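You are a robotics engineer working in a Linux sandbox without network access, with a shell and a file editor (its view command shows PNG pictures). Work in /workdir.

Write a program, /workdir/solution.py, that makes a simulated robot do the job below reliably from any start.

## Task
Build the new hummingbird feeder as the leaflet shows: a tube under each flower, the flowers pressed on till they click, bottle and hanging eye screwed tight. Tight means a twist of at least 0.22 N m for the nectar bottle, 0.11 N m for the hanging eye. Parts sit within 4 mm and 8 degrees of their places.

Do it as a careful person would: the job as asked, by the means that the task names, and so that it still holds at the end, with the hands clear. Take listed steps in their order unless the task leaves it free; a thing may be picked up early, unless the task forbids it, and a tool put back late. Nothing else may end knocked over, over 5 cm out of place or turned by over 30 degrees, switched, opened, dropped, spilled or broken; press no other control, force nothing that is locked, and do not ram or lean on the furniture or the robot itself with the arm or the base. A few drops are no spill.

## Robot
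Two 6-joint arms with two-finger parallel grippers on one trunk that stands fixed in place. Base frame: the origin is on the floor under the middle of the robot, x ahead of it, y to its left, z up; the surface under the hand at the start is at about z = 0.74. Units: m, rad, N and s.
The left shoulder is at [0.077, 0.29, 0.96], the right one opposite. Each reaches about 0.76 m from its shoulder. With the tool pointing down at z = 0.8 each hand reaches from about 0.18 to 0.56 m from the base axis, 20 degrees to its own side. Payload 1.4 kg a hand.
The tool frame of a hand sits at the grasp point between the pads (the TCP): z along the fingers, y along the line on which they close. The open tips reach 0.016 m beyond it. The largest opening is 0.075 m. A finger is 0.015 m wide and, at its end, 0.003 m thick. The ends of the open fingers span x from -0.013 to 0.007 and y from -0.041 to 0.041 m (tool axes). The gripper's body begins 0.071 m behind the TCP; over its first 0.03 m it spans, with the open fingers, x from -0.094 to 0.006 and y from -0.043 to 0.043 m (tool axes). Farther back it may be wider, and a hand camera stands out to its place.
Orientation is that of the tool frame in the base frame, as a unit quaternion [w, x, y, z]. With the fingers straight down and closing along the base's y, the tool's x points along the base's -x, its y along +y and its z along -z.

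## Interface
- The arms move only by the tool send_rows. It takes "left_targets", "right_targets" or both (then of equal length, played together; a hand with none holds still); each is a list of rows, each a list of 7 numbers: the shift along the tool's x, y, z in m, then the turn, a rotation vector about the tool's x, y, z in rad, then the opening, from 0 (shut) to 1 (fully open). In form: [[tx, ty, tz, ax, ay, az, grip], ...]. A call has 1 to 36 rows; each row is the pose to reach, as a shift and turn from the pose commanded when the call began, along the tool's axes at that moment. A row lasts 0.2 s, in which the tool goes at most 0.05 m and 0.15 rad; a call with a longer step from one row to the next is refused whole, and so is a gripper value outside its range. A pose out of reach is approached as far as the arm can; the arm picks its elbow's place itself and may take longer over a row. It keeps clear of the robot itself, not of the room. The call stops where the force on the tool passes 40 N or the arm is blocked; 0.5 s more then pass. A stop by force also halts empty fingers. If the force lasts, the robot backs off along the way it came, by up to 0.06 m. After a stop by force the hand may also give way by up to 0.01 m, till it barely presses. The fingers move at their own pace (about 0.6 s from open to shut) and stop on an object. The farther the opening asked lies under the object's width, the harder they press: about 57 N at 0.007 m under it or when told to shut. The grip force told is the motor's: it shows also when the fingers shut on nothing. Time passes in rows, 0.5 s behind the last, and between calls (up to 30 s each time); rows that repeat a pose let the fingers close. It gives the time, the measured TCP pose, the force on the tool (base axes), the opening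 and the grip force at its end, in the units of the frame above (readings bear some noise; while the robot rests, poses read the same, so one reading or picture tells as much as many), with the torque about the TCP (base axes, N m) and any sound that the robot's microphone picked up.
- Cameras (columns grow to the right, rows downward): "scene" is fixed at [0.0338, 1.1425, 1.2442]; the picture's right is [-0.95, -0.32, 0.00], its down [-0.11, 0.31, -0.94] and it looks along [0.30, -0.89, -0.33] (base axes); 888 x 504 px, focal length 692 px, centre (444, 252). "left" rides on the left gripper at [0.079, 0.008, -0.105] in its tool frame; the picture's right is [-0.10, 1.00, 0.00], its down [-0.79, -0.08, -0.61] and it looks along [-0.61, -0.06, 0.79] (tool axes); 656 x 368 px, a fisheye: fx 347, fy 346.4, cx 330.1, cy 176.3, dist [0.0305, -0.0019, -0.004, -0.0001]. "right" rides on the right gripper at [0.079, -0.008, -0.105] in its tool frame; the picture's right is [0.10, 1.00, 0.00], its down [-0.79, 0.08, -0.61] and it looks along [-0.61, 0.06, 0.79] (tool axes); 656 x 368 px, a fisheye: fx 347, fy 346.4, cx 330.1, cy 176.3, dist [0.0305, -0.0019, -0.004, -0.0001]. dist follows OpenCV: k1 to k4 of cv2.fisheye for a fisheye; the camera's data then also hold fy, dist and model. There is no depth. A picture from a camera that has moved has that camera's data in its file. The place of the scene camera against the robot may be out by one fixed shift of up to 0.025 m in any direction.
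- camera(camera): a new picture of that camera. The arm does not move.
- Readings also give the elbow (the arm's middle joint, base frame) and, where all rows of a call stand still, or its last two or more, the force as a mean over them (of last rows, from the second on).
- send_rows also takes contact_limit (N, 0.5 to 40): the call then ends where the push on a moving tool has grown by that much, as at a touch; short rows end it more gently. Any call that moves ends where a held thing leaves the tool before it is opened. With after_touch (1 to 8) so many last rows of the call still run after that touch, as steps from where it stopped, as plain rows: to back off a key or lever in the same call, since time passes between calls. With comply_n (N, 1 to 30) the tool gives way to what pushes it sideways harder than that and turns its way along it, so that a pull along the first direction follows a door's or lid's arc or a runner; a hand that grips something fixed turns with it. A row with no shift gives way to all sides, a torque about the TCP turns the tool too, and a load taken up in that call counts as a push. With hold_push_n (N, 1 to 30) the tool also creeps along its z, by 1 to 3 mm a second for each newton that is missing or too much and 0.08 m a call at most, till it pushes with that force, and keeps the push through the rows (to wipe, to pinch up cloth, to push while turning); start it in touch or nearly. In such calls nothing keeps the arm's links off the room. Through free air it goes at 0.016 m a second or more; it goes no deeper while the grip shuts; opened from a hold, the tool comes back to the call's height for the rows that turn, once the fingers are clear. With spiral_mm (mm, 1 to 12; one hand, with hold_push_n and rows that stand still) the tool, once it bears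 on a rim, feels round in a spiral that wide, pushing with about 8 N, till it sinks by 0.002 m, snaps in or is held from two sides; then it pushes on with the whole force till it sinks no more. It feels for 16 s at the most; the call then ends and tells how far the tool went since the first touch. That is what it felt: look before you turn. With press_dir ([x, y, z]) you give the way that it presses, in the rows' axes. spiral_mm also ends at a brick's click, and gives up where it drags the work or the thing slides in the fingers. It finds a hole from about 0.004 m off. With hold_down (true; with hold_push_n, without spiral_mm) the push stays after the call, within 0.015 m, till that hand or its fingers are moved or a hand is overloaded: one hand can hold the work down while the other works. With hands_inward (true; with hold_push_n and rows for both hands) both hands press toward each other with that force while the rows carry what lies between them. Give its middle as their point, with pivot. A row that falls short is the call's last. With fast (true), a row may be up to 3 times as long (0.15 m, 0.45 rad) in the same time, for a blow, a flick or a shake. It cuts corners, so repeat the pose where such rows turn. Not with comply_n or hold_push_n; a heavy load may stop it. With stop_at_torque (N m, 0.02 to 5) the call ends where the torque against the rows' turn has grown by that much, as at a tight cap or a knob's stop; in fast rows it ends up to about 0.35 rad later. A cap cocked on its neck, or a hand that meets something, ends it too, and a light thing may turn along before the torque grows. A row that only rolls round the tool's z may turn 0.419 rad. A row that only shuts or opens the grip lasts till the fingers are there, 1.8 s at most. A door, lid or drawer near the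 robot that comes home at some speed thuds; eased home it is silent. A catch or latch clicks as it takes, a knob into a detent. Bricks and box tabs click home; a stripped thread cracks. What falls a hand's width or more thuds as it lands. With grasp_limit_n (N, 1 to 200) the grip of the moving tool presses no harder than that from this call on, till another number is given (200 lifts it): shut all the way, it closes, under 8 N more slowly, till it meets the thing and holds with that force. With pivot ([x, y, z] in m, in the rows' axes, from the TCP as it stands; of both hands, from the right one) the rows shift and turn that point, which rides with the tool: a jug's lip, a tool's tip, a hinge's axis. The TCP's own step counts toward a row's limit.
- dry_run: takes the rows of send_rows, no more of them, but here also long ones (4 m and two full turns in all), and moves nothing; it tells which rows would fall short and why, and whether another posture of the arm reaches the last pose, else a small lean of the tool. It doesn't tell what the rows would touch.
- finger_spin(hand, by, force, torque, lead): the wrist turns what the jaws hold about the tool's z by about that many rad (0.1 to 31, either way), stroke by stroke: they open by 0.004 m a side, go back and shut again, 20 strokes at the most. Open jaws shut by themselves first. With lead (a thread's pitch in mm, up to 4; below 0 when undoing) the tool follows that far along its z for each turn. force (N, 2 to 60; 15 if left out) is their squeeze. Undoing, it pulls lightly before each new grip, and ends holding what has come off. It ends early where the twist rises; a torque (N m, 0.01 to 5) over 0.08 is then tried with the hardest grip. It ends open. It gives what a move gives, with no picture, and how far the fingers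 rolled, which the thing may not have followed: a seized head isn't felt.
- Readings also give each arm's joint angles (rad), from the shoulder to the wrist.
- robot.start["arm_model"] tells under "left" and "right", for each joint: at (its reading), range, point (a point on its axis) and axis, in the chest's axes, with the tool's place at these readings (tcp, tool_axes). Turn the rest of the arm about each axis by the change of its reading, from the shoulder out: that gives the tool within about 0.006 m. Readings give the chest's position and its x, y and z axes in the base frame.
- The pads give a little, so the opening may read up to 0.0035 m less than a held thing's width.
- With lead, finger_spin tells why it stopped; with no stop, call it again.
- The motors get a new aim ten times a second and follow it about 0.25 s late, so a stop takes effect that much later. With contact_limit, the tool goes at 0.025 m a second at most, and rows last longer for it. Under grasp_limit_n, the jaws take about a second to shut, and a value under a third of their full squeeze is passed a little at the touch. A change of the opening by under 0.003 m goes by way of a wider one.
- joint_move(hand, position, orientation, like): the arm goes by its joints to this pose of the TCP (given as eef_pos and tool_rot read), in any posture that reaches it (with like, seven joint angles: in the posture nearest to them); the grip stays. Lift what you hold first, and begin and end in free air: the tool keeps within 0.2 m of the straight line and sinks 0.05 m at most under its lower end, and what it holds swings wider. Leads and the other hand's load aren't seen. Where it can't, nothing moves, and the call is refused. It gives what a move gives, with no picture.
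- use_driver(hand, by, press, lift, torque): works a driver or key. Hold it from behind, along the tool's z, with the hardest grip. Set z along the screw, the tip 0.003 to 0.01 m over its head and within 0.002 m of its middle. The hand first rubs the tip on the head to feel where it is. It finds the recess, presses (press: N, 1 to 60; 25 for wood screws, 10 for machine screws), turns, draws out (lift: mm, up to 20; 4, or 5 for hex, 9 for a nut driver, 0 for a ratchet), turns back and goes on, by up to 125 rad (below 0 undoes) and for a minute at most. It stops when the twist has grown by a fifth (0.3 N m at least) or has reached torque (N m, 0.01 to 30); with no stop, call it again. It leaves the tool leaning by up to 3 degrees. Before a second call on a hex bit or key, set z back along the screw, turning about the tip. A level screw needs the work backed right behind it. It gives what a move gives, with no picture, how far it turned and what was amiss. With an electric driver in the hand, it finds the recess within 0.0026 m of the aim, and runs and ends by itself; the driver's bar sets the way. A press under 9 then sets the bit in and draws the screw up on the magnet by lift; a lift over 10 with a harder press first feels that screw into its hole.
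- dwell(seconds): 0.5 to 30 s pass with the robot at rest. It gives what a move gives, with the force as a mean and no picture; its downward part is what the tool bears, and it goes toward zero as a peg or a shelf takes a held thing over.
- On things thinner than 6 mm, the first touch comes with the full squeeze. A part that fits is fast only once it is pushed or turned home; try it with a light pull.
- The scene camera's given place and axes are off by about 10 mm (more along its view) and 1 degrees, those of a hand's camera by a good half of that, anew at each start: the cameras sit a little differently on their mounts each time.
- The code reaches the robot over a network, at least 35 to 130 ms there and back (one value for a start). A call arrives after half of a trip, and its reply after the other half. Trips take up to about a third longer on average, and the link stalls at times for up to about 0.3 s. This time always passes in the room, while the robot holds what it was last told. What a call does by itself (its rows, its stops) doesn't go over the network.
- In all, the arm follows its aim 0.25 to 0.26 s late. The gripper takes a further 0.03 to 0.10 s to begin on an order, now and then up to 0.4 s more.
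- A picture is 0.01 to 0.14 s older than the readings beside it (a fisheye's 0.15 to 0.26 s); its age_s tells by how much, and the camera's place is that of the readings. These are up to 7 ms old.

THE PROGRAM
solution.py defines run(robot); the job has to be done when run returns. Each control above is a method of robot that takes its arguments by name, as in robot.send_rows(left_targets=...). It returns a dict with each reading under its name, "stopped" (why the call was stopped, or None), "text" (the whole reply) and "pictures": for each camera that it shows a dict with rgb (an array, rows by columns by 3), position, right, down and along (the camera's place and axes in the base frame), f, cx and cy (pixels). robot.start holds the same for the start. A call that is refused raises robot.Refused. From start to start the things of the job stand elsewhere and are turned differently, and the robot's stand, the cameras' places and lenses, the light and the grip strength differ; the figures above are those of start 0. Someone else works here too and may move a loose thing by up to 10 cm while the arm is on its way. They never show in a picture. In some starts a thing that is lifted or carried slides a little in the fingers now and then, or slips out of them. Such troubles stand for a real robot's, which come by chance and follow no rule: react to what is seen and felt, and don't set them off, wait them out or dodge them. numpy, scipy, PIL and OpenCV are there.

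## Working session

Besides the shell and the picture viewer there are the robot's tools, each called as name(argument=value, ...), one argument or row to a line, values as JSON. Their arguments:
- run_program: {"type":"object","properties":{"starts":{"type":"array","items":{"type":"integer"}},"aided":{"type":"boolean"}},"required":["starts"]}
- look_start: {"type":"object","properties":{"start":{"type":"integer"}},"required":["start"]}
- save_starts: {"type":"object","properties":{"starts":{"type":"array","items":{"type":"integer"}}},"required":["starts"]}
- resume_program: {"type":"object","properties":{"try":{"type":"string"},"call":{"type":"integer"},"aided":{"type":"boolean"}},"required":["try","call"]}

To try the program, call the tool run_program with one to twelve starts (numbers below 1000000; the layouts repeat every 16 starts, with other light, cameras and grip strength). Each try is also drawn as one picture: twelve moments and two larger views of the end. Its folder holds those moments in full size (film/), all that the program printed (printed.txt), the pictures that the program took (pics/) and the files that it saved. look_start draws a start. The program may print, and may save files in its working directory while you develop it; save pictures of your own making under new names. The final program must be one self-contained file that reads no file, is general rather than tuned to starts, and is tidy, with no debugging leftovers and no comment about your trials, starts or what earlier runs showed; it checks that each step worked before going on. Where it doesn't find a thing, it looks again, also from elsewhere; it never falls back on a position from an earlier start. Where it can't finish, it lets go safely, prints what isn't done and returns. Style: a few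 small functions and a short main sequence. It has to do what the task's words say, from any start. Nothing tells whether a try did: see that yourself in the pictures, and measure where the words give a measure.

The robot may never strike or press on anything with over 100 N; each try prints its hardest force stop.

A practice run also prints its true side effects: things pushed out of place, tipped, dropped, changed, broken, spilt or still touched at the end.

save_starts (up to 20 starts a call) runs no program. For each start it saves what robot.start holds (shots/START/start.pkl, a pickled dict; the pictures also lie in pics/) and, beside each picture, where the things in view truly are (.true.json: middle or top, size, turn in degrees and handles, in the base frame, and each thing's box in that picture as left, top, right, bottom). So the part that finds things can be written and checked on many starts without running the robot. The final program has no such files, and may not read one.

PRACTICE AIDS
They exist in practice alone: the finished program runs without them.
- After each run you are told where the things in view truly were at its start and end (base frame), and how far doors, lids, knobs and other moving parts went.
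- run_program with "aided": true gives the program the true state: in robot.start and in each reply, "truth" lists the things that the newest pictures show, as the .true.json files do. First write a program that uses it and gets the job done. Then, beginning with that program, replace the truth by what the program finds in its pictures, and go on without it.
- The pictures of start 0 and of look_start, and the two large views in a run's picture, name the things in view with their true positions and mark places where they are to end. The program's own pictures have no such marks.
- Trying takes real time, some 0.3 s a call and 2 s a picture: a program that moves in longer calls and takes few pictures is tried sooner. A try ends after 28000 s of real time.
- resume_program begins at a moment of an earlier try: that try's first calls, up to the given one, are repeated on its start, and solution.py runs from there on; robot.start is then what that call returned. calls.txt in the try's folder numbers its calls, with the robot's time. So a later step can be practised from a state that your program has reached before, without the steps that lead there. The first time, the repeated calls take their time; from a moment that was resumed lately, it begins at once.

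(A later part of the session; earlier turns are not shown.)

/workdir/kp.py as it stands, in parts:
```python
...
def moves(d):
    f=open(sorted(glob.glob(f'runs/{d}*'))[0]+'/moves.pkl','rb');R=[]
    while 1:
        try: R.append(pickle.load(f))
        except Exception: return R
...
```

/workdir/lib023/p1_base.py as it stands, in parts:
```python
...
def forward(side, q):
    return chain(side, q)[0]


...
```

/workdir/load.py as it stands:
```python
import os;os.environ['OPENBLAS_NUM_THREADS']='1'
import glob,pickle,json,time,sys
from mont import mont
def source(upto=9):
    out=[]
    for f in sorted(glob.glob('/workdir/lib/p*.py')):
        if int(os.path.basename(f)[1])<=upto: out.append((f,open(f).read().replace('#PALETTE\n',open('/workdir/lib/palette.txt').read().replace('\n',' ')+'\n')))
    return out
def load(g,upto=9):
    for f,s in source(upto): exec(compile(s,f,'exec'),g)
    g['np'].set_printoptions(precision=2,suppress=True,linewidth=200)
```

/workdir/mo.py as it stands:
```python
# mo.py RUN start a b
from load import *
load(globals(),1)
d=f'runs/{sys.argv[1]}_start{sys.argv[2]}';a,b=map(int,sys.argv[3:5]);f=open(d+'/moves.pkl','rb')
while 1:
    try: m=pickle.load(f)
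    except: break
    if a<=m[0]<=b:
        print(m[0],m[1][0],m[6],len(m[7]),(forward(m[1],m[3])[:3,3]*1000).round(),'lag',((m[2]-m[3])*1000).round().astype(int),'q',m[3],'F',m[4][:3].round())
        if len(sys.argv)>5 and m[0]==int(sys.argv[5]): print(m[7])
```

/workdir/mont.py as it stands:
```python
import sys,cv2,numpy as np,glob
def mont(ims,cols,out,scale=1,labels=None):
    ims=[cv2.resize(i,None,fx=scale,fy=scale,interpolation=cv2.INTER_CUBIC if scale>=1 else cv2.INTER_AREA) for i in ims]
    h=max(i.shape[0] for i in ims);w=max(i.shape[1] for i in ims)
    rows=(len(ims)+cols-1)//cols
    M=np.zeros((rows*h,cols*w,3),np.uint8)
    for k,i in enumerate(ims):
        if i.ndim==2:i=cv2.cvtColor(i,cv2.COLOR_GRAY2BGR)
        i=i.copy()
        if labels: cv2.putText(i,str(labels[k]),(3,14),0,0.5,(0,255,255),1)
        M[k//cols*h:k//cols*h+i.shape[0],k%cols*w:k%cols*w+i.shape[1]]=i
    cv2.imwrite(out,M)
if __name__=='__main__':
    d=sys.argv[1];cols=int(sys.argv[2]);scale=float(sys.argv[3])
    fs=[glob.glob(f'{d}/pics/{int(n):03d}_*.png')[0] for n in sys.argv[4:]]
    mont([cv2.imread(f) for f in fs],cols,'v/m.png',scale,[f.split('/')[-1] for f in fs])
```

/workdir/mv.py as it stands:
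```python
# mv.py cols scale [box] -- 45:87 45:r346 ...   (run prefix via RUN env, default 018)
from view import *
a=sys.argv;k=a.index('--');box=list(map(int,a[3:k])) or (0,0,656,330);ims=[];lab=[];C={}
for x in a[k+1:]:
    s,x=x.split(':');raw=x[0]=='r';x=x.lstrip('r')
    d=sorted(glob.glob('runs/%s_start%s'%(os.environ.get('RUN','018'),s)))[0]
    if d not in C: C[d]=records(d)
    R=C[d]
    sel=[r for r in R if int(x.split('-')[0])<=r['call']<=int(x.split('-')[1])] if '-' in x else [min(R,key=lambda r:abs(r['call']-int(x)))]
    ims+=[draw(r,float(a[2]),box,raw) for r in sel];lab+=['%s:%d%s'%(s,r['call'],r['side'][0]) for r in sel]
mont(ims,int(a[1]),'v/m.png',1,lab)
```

View /workdir/v/m.png

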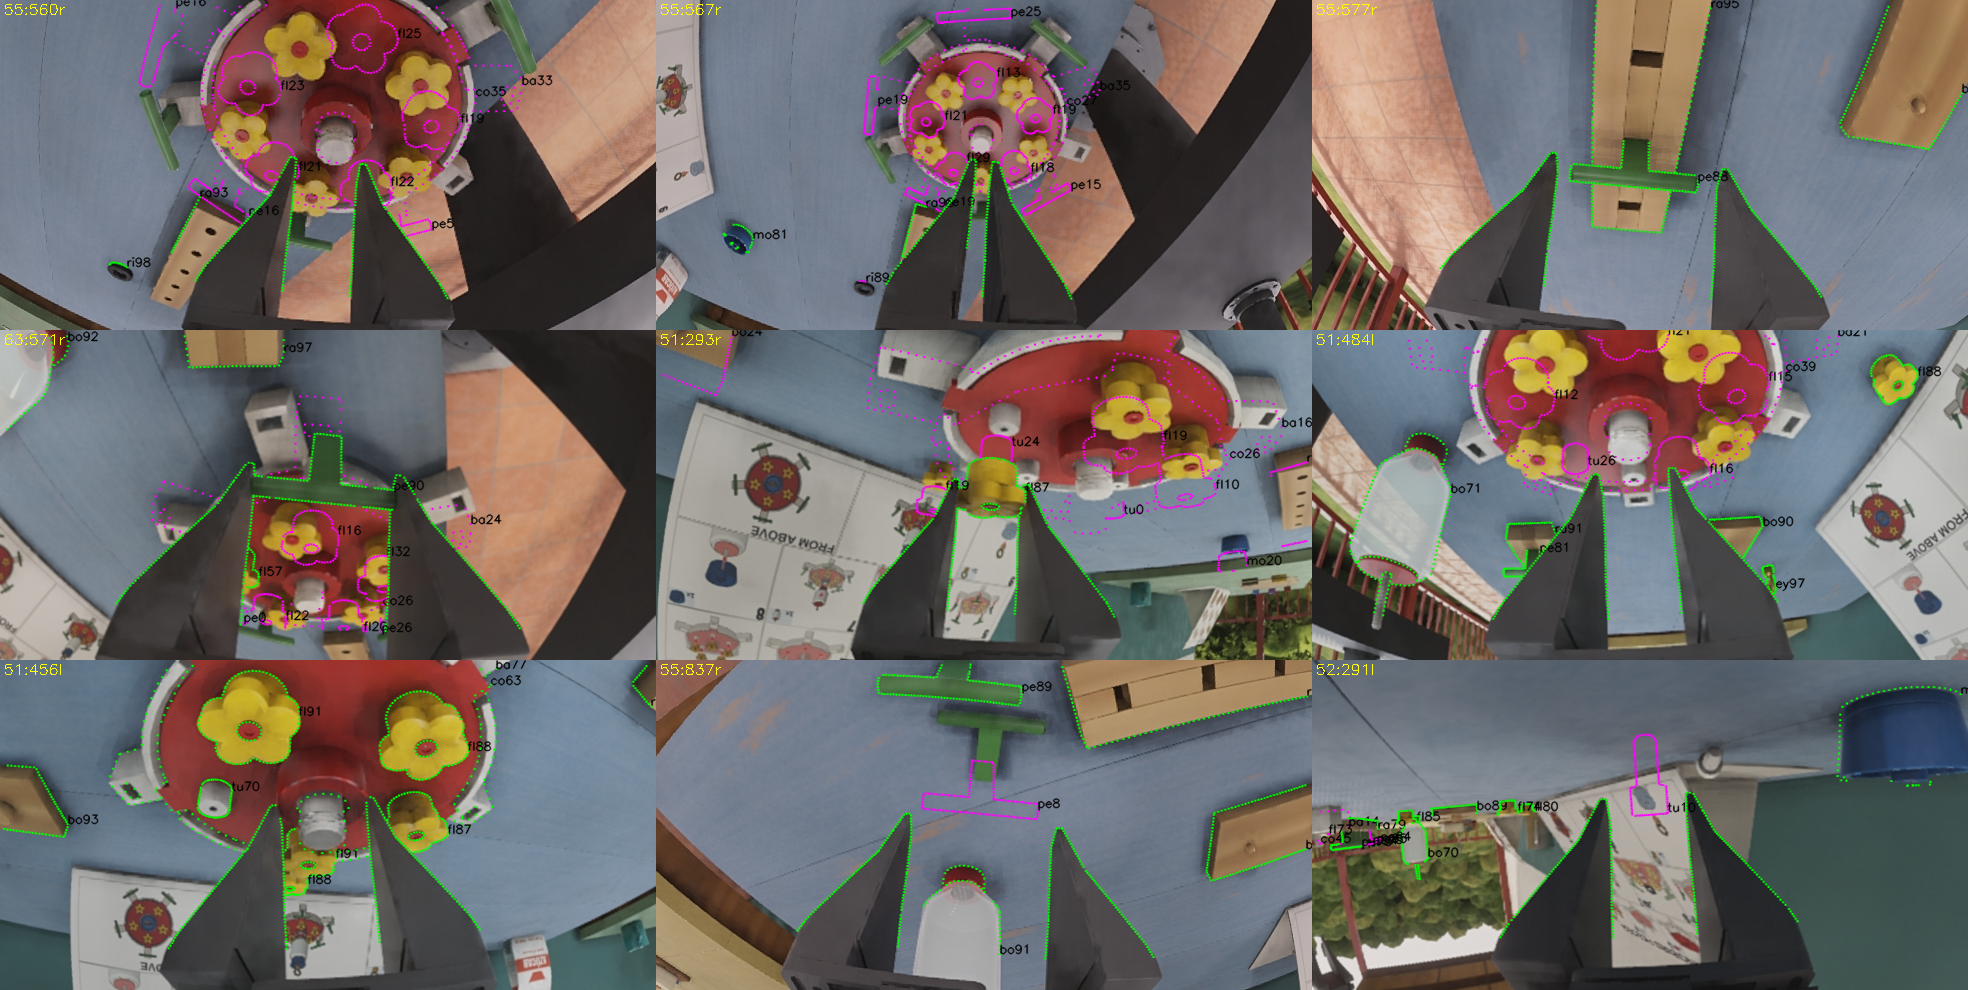

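```bash
cd /workdir && for d in runs/02[134]_start*; do grep -A3 "PICK basin" $d/log.txt | grep -E "PICK basin|held|MISH|lies" | cut -d' ' -f1,3- | cut -c1-62 | tr '\n' '|' | sed "s/^/${d##*/} /; s/$/\n/"; done; python mo.py 024 51 286 297; python mo.py 024 51 453 459; RUN=024 python mv.py 4 0.75 -- 55:543-560 52:20 52:150 52:285-300
```

```text
021_start33 260 PICK basin(505 -6 773 l0 h-1 c2) left tilt 21 w18 o37 cost|271   held w 17.4 [19.1 -0.3 64.9] q0.74|285   lies basin(362 53 773 l0 h-3 c2)|
023_start34 216 PICK basin(502 -17 773 l0 h3 c2) left tilt 21 w18 o37 cost|228   held w 17.1 [20.8 0.0 63.8] q0.70|241   lies basin(401 -12 773 l0 h5 c2)|
024_start49 221 PICK basin(506 -5 773 l0 h-1 c2) left tilt 21 w18 o37 cost|234   held w 17.6 [21.2 0.0 63.8] q0.75|248   lies basin(366 54 773 l0 h-3 c2)|581 PICK basin(365 54 773 l0 h-3 c2) left tilt 7 w18 o37 cost |596   held w 17.2 [5.5 0.3 66.2] q0.62|611   lies basin(366 49 773 l0 h147 c2)|
024_start51 448 PICK basin(534 75 773 l0 h5 c2) left tilt 21 w18 o37 cost |458 MISHAP the fingers missed the basin|460 PICK basin(534 75 773 l0 h5 c2) left tilt 21 w18 o37 cost |471   held w 17.2 [24.4 0.0 63.9] q0.76|484 MISHAP the basin does not show where it was|
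024_start52 256 PICK basin(488 -132 773 l0 h8 c2) right tilt 7 w18 o37 cos|269   held w 17.5 [6.1 0.2 66.2] q0.81|281   lies basin(405 -110 773 l0 h123 c0)|
024_start54 453 PICK basin(460 49 773 l0 h63 c2) left tilt 7 w18 o37 cost |469   held w 17.4 [6.3 0.0 65.5] q0.75|484   lies basin(420 25 773 l0 h-86 c2)|
024_start55 535 PICK basin(477 -63 773 l0 h-0 c2) right tilt 7 w18 o37 cos|546   held w 17.4 [6.0 0.2 67.0] q0.65|560 MISHAP the basin does not show where it was|
024_start62 31 PICK basin(537 24 773 l0 h39 c2) left tilt 21 w18 o37 cost |47   held w 17.3 [21.4 -0.0 62.1] q0.85|60   lies basin(423 29 773 l0 h40 c2)|500 PICK basin(423 30 773 l0 h40 c2) left tilt 7 w18 o37 cost |517   held w 17.5 [5.9 -0.1 65.9] q0.75|528   lies basin(372 -11 773 l0 h-139 c2)|786 PICK basin(369 -14 773 l0 h-139 c2) left tilt 7 w18 o37 co|803   held w 17.3 [6.6 -0.3 66.3] q0.75|812   lies basin(426 24 773 l0 h-120 c2)|812 PICK basin(426 24 773 l0 h-120 c2) left tilt 7 w18 o37 cos|822 MISHAP the fingers missed the basin|824 PICK basin(426 24 773 l0 h-120 c2) right tilt 7 w18 o37 co|852 MISHAP the fingers did not get round the basin|853 PICK basin(426 25 773 l0 h-120 c2) left tilt 7 w18 o37 cos|868   held w 17.5 [6.7 -0.2 66.5] q0.69|877   lies basin(426 25 773 l0 h-120 c2)|877 PICK basin(426 25 773 l0 h-120 c2) left tilt 7 w18 o37 cos|889   held w 17.6 [6.4 -0.2 67.1] q0.68|898   lies basin(424 25 773 l0 h-120 c2)|898 PICK basin(424 25 773 l0 h-120 c2) left tilt 7 w18 o37 cos|910   held w 17.6 [6.0 -0.1 66.0] q0.68|923   lies basin(421 27 773 l0 h-119 c2)|923 PICK basin(421 27 773 l0 h-119 c2) left tilt 7 w18 o37 cos|937   held w 17.3 [7.8 -0.1 67.0] q0.70|950   lies basin(421 27 773 l0 h-119 c2)|950 PICK basin(421 27 773 l0 h-119 c2) left tilt 7 w18 o37 cos|964   held w 17.3 [7.2 -0.2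 67.5] q0.67|976   lies basin(422 27 773 l0 h-119 c2)|976 PICK basin(422 27 773 l0 h-119 c2) left tilt 7 w18 o37 cos|991   held w 17.5 [7.3 0.0 67.6] q0.71|1004   lies basin(420 28 773 l0 h-119 c2)|1004 PICK basin(420 28 773 l0 h-119 c2) left tilt 7 w18 o37 co|1017   held w 17.3 [7.5 -0.3 68.7] q0.66|1028   lies basin(422 25 773 l0 h-120 c2)|1028 PICK basin(422 25 773 l0 h-120 c2) left tilt 7 w18 o37 co|1043   held w 17.5 [8.0 -0.5 66.8] q0.70|1052   lies basin(421 24 773 l0 h-120 c2)|
024_start63 67 PICK basin(534 -17 773 l0 h4 c2) left tilt 28 w18 o37 cost |78   held w 17.4 [33.3 -0.1 63.1] q0.77|91   lies basin(488 79 773 l0 h3 c2)|531 PICK basin(488 80 773 l0 h3 c2) left tilt 7 w18 o37 cost 6|542   held w 17.2 [5.2 0.2 66.3] q0.80|554   lies basin(358 12 773 l0 h-116 c2)|
286 r grip 2 [ 540. -295.  755.] lag [ 0 -2 -5 -1 -6  2] q [-0.1   0.95  1.36  0.66 -0.53 -1.09] F [-1. -0.  0.]
287 r follow 8 [ 539. -296.  775.] lag [  1  -2 -10   0   0   0] q [-0.1   0.91  1.35  0.71 -0.53 -1.09] F [-1.  1.  0.]
289 r follow 22 [556.  13. 826.] lag [  1  32 -21 -10   3   0] q [ 0.56  1.21  0.57  0.9  -0.04 -0.08] F [-5. -3.  0.]
292 r follow 6 [563.  21. 802.] lag [  2  -9 -17  14  -2   1] q [ 0.56  1.33  0.44  0.91 -0.04 -0.09] F [ 4.  2. -2.]
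294 r grip 2 [563.  21. 801.] lag [  2 -10 -17  14  -2   2] q [ 0.56  1.33  0.44  0.91 -0.04 -0.09] F [ 5.  4. -0.]
295 r follow 12 [545.   8. 832.] lag [  1 -11 -30  19  -2   1] q [ 0.56  1.11  0.74  0.84 -0.04 -0.09] F [-1. -2. -1.]
296 r follow 23 [ 274. -466.  974.] lag [ 0  0  2 -5  2 -1] q [-0.49  0.09  1.76  1.37  0.02 -1.38] F [ 1. -1.  1.]
453 l follow 4 [529.  74. 824.] lag [ 3  1 -8  1 -1  0] q [-0.47  1.02  0.9   1.   -0.26 -0.83] F [-2.  2.  0.]
455 l follow 5 [532.  78. 805.] lag [ 0 -2 -8 -1  0 -1] q [-0.46  1.06  0.92  0.95 -0.26 -0.82] F [-3.  2. -2.]
457 l grip 2 [532.  78. 805.] lag [ 0 -1 -8 -1  0 -1] q [-0.46  1.06  0.92  0.95 -0.26 -0.82] F [-3.  1. -1.]
458 l grip 2 [532.  78. 805.] lag [ 0 -1 -8 -1  0 -1] q [-0.46  1.06  0.92  0.95 -0.26 -0.82] F [-3.  1. -0.]
459 l grip 2 [532.  78. 805.] lag [ 0 -1 -8 -1  0 -1] q [-0.46  1.06  0.92  0.95 -0.26 -0.82] F [-2.  2. -1.]
```

View /workdir/v/m.png

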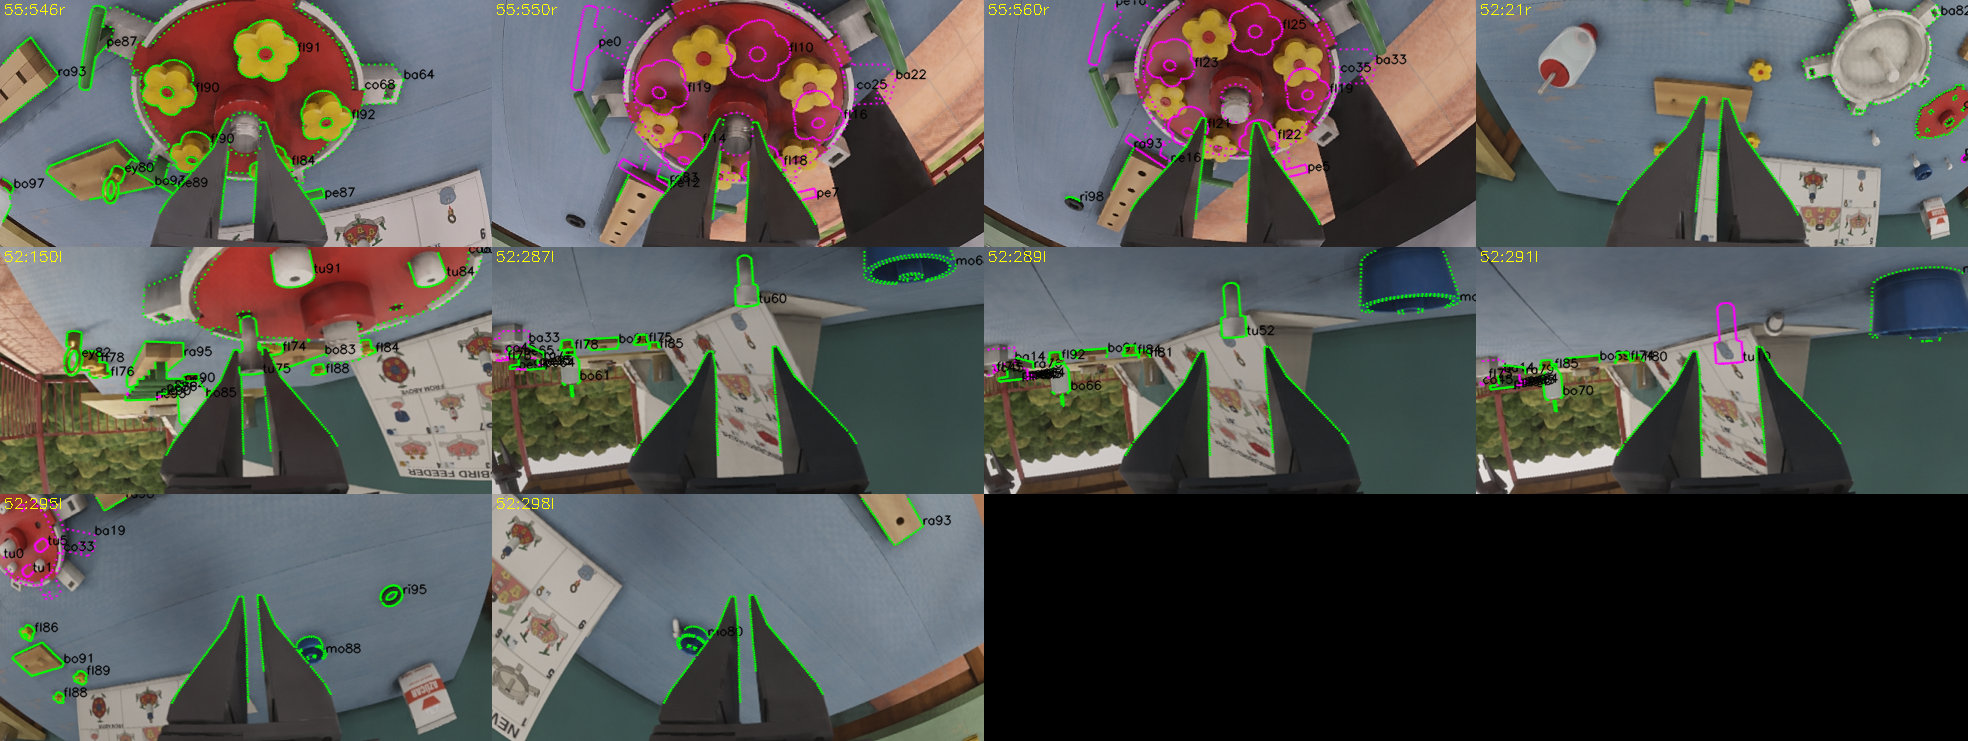

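```bash
cd /workdir && python mo.py 024 52 283 293; python mo.py 024 55 204 218;python mo.py 024 59 108 116;  awk '$1>=600 && $1<830' runs/024_start62/log.txt | grep -v "aimed\|down 8" | cut -d' ' -f1,3- | cut -c1-110; RUN=024 python mv.py 4 1.6 180 30 480 250 -- 52:289 62:625 62:650 62:722 62:749 62:765 62:786 59:545 59:600 59:112 55:211 57:319
```

```text
285 l follow 26 [697. 142. 839.] lag [ -1 -20  25 -23   1   1] q [-0.1   1.18  0.84  0.26  0.74  0.62] F [ 4. -1. -1.]
288 l follow 6 [705. 134. 817.] lag [ -2  -3 -13   2  -4   0] q [-0.11  1.26  0.78  0.22  0.73  0.61] F [-6.  1.  0.]
290 l follow 6 [713. 123. 804.] lag [ 1 -8 12 -8 -1  3] q [-0.13  1.36  0.65  0.24  0.72  0.6 ] F [-2.  0. -0.]
292 l follow 11 [712. 123. 831.] lag [ -1 -33   5   2   0   0] q [-0.13  1.32  0.62  0.33  0.72  0.6 ] F [10. -1. -2.]
293 l follow 27 [513. 175. 946.] lag [ -2 -12  17  63  -3  -2] q [-0.27  0.83  0.76  1.33  0.   -0.01] F [ 6. -1.  1.]
206 r follow 17 [ 478. -134.  941.] lag [ 0 -5  3 -4  3 -2] q [ 0.47  0.84  0.8   1.49  0.01 -1.1 ] F [4. 3. 3.]
209 r follow 21 [631. -48. 818.] lag [ 0  1 -4 -5 -2  4] q [ 0.4   1.08  0.97  0.37 -0.05 -0.02] F [-1. -0. -1.]
212 r follow 6 [639. -43. 794.] lag [  0  -1 -12   2   0   1] q [ 0.41  1.16  0.9   0.35 -0.04 -0.01] F [-1.  1. -1.]
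214 r follow 5 [644. -40. 775.] lag [  0   2 -20   3   1   1] q [ 0.41  1.24  0.83  0.36 -0.04 -0.01] F [-2. -0. -0.]
216 r shake 10 [650. -38. 781.] lag [ 1  1 -5 -8 -5 -3] q [ 0.41  1.24  0.81  0.35 -0.05 -0.  ] F [-7. -2.  1.]
217 r shake 10 [649. -36. 782.] lag [-1  1 -1  7 -8 -3] q [ 0.41  1.24  0.81  0.35 -0.05 -0.  ] F [ 4.  0. -1.]
218 r follow 12 [649. -37. 817.] lag [  1 -14  -3   6   0   0] q [ 0.41  1.19  0.75  0.45 -0.05 -0.  ] F [-3. -1. -0.]
108 r grip 2 [ 255. -184.  760.] lag [ 1 -8 -7 -2  5  4] q [ 0.35  0.19  2.68  0.06 -0.47 -1.03] F [-0. -0. -0.]
109 r follow 7 [ 259. -183.  783.] lag [ 2  4 -2  1  0  0] q [ 0.35  0.09  2.65  0.18 -0.47 -1.03] F [ 1.  0. -1.]
114 r grip 2 [516.  14. 779.] lag [ 0 -6 -3 -7  0  0] q [ 0.89  1.26  1.04  0.67  0.87 -1.84] F [-1. -1. -1.]
115 r follow 12 [515.  14. 817.] lag [  0 -11  -2  -9   0   1] q [ 0.89  1.17  1.05  0.76  0.87 -1.84] F [ 0.  1. -2.]
116 r follow 8 [520.  14. 780.] lag [-3 -2  2  3  2 -1] q [ 0.88  1.26  1.03  0.65  0.88 -1.84] F [-0.  0.  0.]
603   touched [11.5 11.1 14.5] [-15.8 1.0]
615   touched [11.4 10.6 14.6] [-15.4 0.8]
631   touched [12.0 10.3 14.5] [-15.6 0.1]
643   touched [11.5 10.4 14.8] [-15.3 0.5]
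655   touched [11.0 10.6 14.8] [-15.1 1.0]
667   touched [12.1 11.0 14.5] [-16.2 0.6]
691   touched [11.5 10.0 14.5] [-15.0 0.2]
703   touched [10.9 9.3 14.9] [-14.2 0.2]
704 MISHAP the perch did not go in
723 FIT [408.5 -109.8] right tilt -12 r397 q3 1.65 q5 0.2 q6 -1.2
745   down 0 [-21.7 -16.2 -4.0]
749 MISHAP the perch does not show where it was
773 FIT [289.7 -81.3] left tilt 7 r444 q3 1.40 q5 0.1 q6 1.4
774   down -0.7 [0.8 -0.2 -1.3]
775   down 0 [0.2 -0.5 -1.5]
779   after [-0.1 -0.1 -0.6] 5.0 q0.93 True
786 PICK basin(369 -14 773 l0 h-139 c2) left tilt 7 w18 o37 cost 0.2 TO TABLE
803   held w 17.3 [6.6 -0.3 66.3] q0.75
803 SET [425.0 25.0] lean 0 left tilt 7 r456 q3 1.20 q5 0.0 q6 -0.0
812   lies basin(426 24 773 l0 h-120 c2)
812 PICK basin(426 24 773 l0 h-120 c2) left tilt 7 w18 o37 cost 0.2 TO TABLE
822 MISHAP the fingers missed the basin
824 PICK basin(426 24 773 l0 h-120 c2) right tilt 7 w18 o37 cost 0.2 TO TABLE
```

View /workdir/v/m.png

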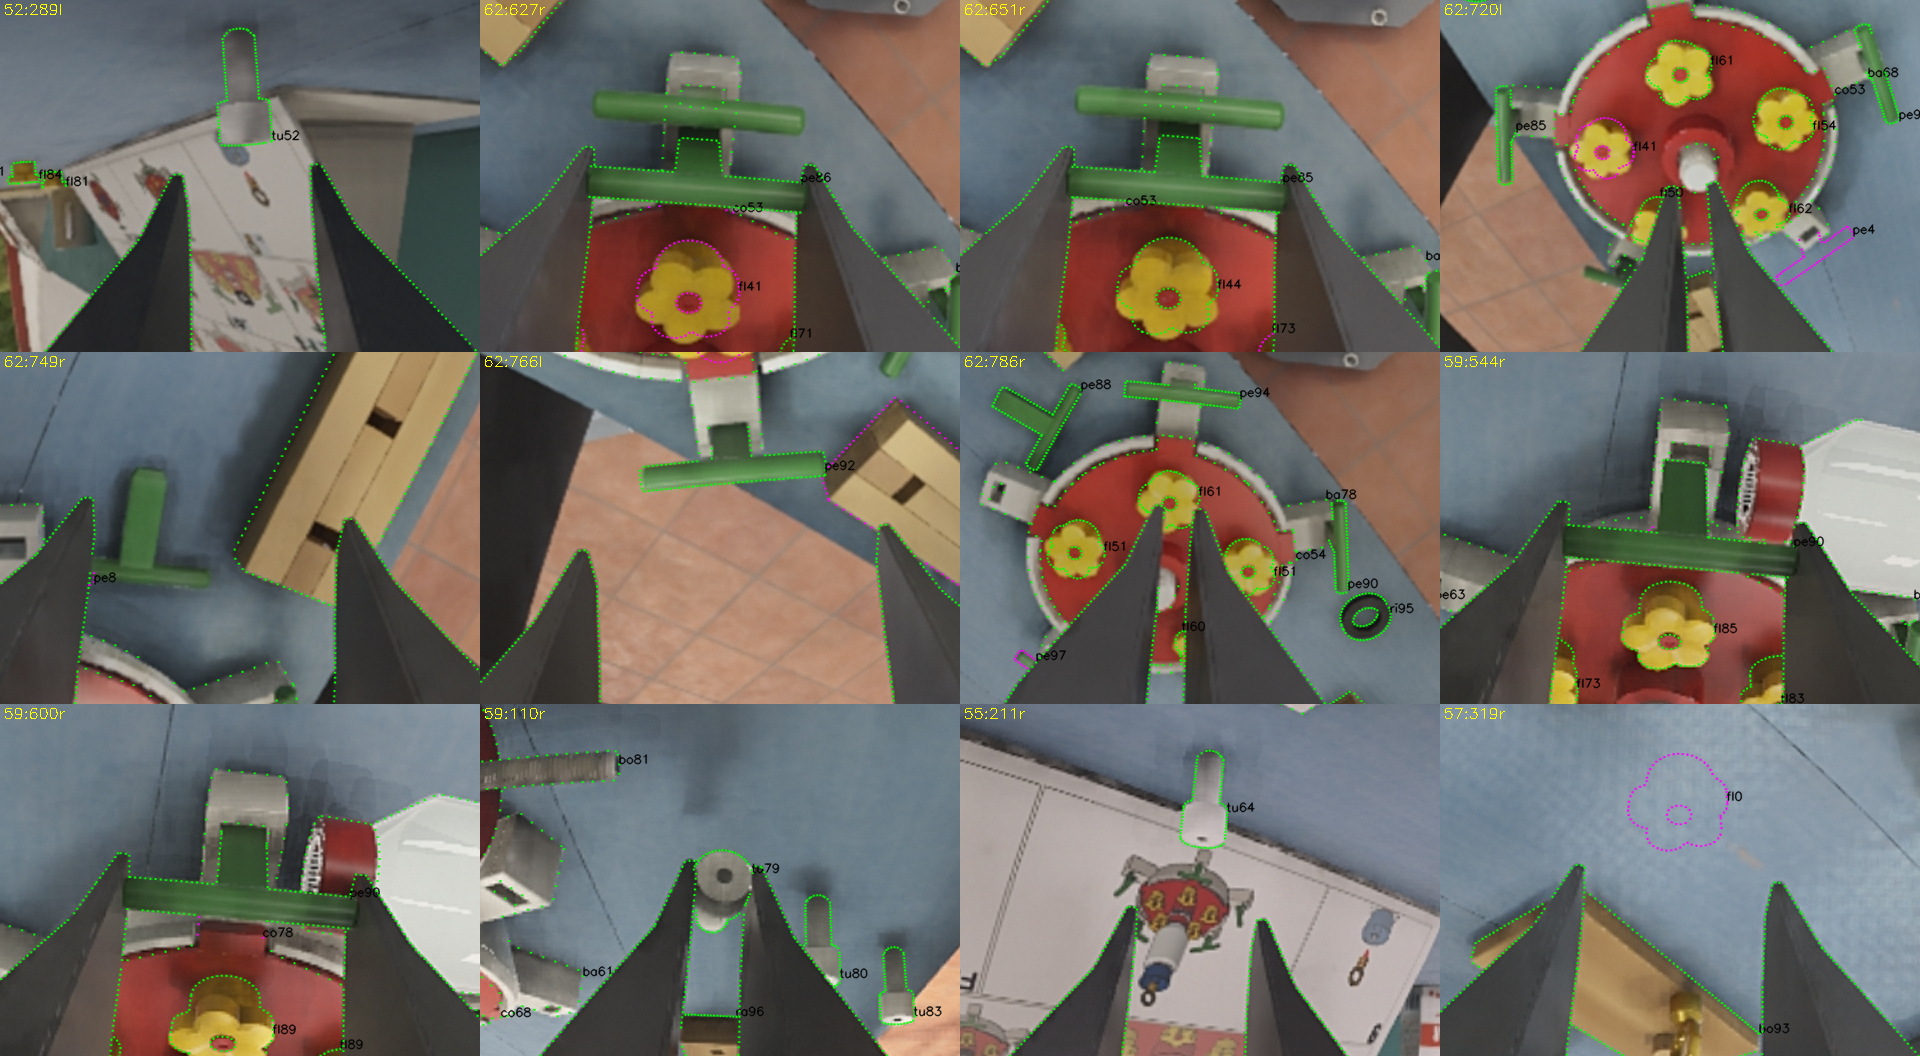

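```bash
cd /workdir && cat > e.py <<'E'
from load import *
load(globals(),1)
for s,a,b in ((55,545,550),(62,516,521),(63,541,546),(51,470,475),(52,268,273),(49,595,600),(54,468,473)):
    f=open(f'runs/024_start{s}/moves.pkl','rb')
    while 1:
        try: m=pickle.load(f)
        except: break
        if a<=m[0]<=b:
            print(s,m[0],len(m[7]),'z',(forward(m[1],m[3])[2,3]*1000).round(),'q',m[3],'F',m[4][:3].round(),m[4][3:],'zs',[int(forward(m[1],q)[2,3]*1000) for q in m[7][::4]])
E
python e.py; grep -B2 -A3 "^11[23] " runs/024_start59/log.txt | cut -c1-150;RUN=024 python mv.py 4 0.75 -- 62:517 62:521 63:542 63:546 51:471 51:475 49:596 49:600
```

```text
55 545 6 z 810.0 q [0.48 0.98 1.04 1.07 0.11 1.05] F [-4. -2. -6.] [ 0.07 -0.12  0.  ] zs [833, 839]
55 548 26 z 810.0 q [ 0.74  0.57  1.77  0.79 -0.09 -1.27] F [ 1.  1. -0.] [ 0.03 -0.29 -0.14] zs [813, 826, 829, 830, 830, 828, 827]
62 516 6 z 808.0 q [-0.6   0.82  1.35  0.96 -0.1  -1.49] F [-1.  0. -4.] [-0.16 -0.05 -0.03] zs [829, 835]
62 519 30 z 807.0 q [-0.81  0.8   1.39  0.93  0.1   1.4 ] F [ 4. -1. -2.] [-0.01 -0.32  0.22] zs [810, 821, 823, 825, 826, 826, 827, 828]
63 541 6 z 810.0 q [-0.45  1.03  0.95  1.11 -0.1  -0.77] F [-7.  2. -7.] [-0.04  0.03 -0.03] zs [831, 837]
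63 543 21 z 810.0 q [-0.82  0.72  1.51  0.84  0.09  0.94] F [ 2. -3. -5.] [0.15 0.07 0.04] zs [812, 825, 828, 828, 827, 821]
63 546 4 z 809.0 q [-0.82  0.72  1.52  0.84  0.09  0.94] F [ 3. -2. -3.] [0.08 0.3  0.12] zs [821]
51 470 6 z 808.0 q [-0.43  0.98  1.07  0.76  0.01 -0.04] F [-2.  1. -4.] [-0.1  -0.08 -0.02] zs [831, 838]
51 472 15 z 809.0 q [-0.41  1.07  0.87  1.06  0.31  0.98] F [-5.  1. -0.] [ 0.14 -0.14  0.19] zs [810, 802, 807, 811]
51 475 4 z 808.0 q [-0.41  1.06  0.89  1.04  0.31  0.99] F [ 3. -1. -0.] [0.07 0.03 0.21] zs [825]
52 268 5 z 810.0 q [0.34 0.87 1.25 0.96 0.11 1.03] F [-2. -1. -3.] [ 0.05 -0.06  0.03] zs [830, 819]
52 270 22 z 809.0 q [ 0.56  0.63  1.68  0.74 -0.09 -0.81] F [ 4.  1. -3.] [ 0.04 -0.07 -0.18] zs [811, 823, 825, 826, 826, 826]
52 273 4 z 809.0 q [ 0.56  0.63  1.68  0.73 -0.09 -0.82] F [ 1. -1. -2.] [-0.03  0.19 -0.11] zs [819]
49 595 6 z 808.0 q [-0.71  0.66  1.64  0.85  0.14  1.2 ] F [ 1. -1. -5.] [ 0.04 -0.12 -0.01] zs [825, 832]
49 598 29 z 812.0 q [-0.62  0.7   1.55  0.94 -0.1  -1.32] F [-0.  1. -2.] [-0.21 -0.33  0.06] zs [809, 855, 857, 858, 857, 855, 826, 821]
54 468 6 z 812.0 q [-0.53  0.88  1.21  0.98 -0.11 -1.34] F [ 3. -1. -3.] [-0.24 -0.1   0.01] zs [833, 840]
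54 471 31 z 815.0 q [-0.7   0.87  1.23  0.99  0.12  1.09] F [ 0. -1. -1.] [-0.16 -0.47 -0.07] zs [814, 899, 898, 898, 898, 897, 897, 807]
110 t174   held w 12.9 [-20.3 -0.6 28.9] q0.79
110 t174 SET [525.0 10.0] lean 0 right tilt -54 r554 q3 1.03 q5 0.9 q6 -1.8
112 t181   reply send_rows stopped in row 5 (right hand): the force on the tool passed its limit at 40 N (the reading {}
113 t182 MISHAP stopped in row 5 (right hand): the force on the tool passed its limit at 40 N (the readings are from after the stop); the commanded po
115 t186 SET [525.0 10.0] lean 0 right tilt -54 r554 q3 1.03 q5 0.9 q6 -1.8
127 t202   lies tube(529 15 756 l0 h150 c2)
127 t202 PICK tube(224 -292 756 l0 h2 c2) right tilt -7 w14 o33 cost 0.3 
```

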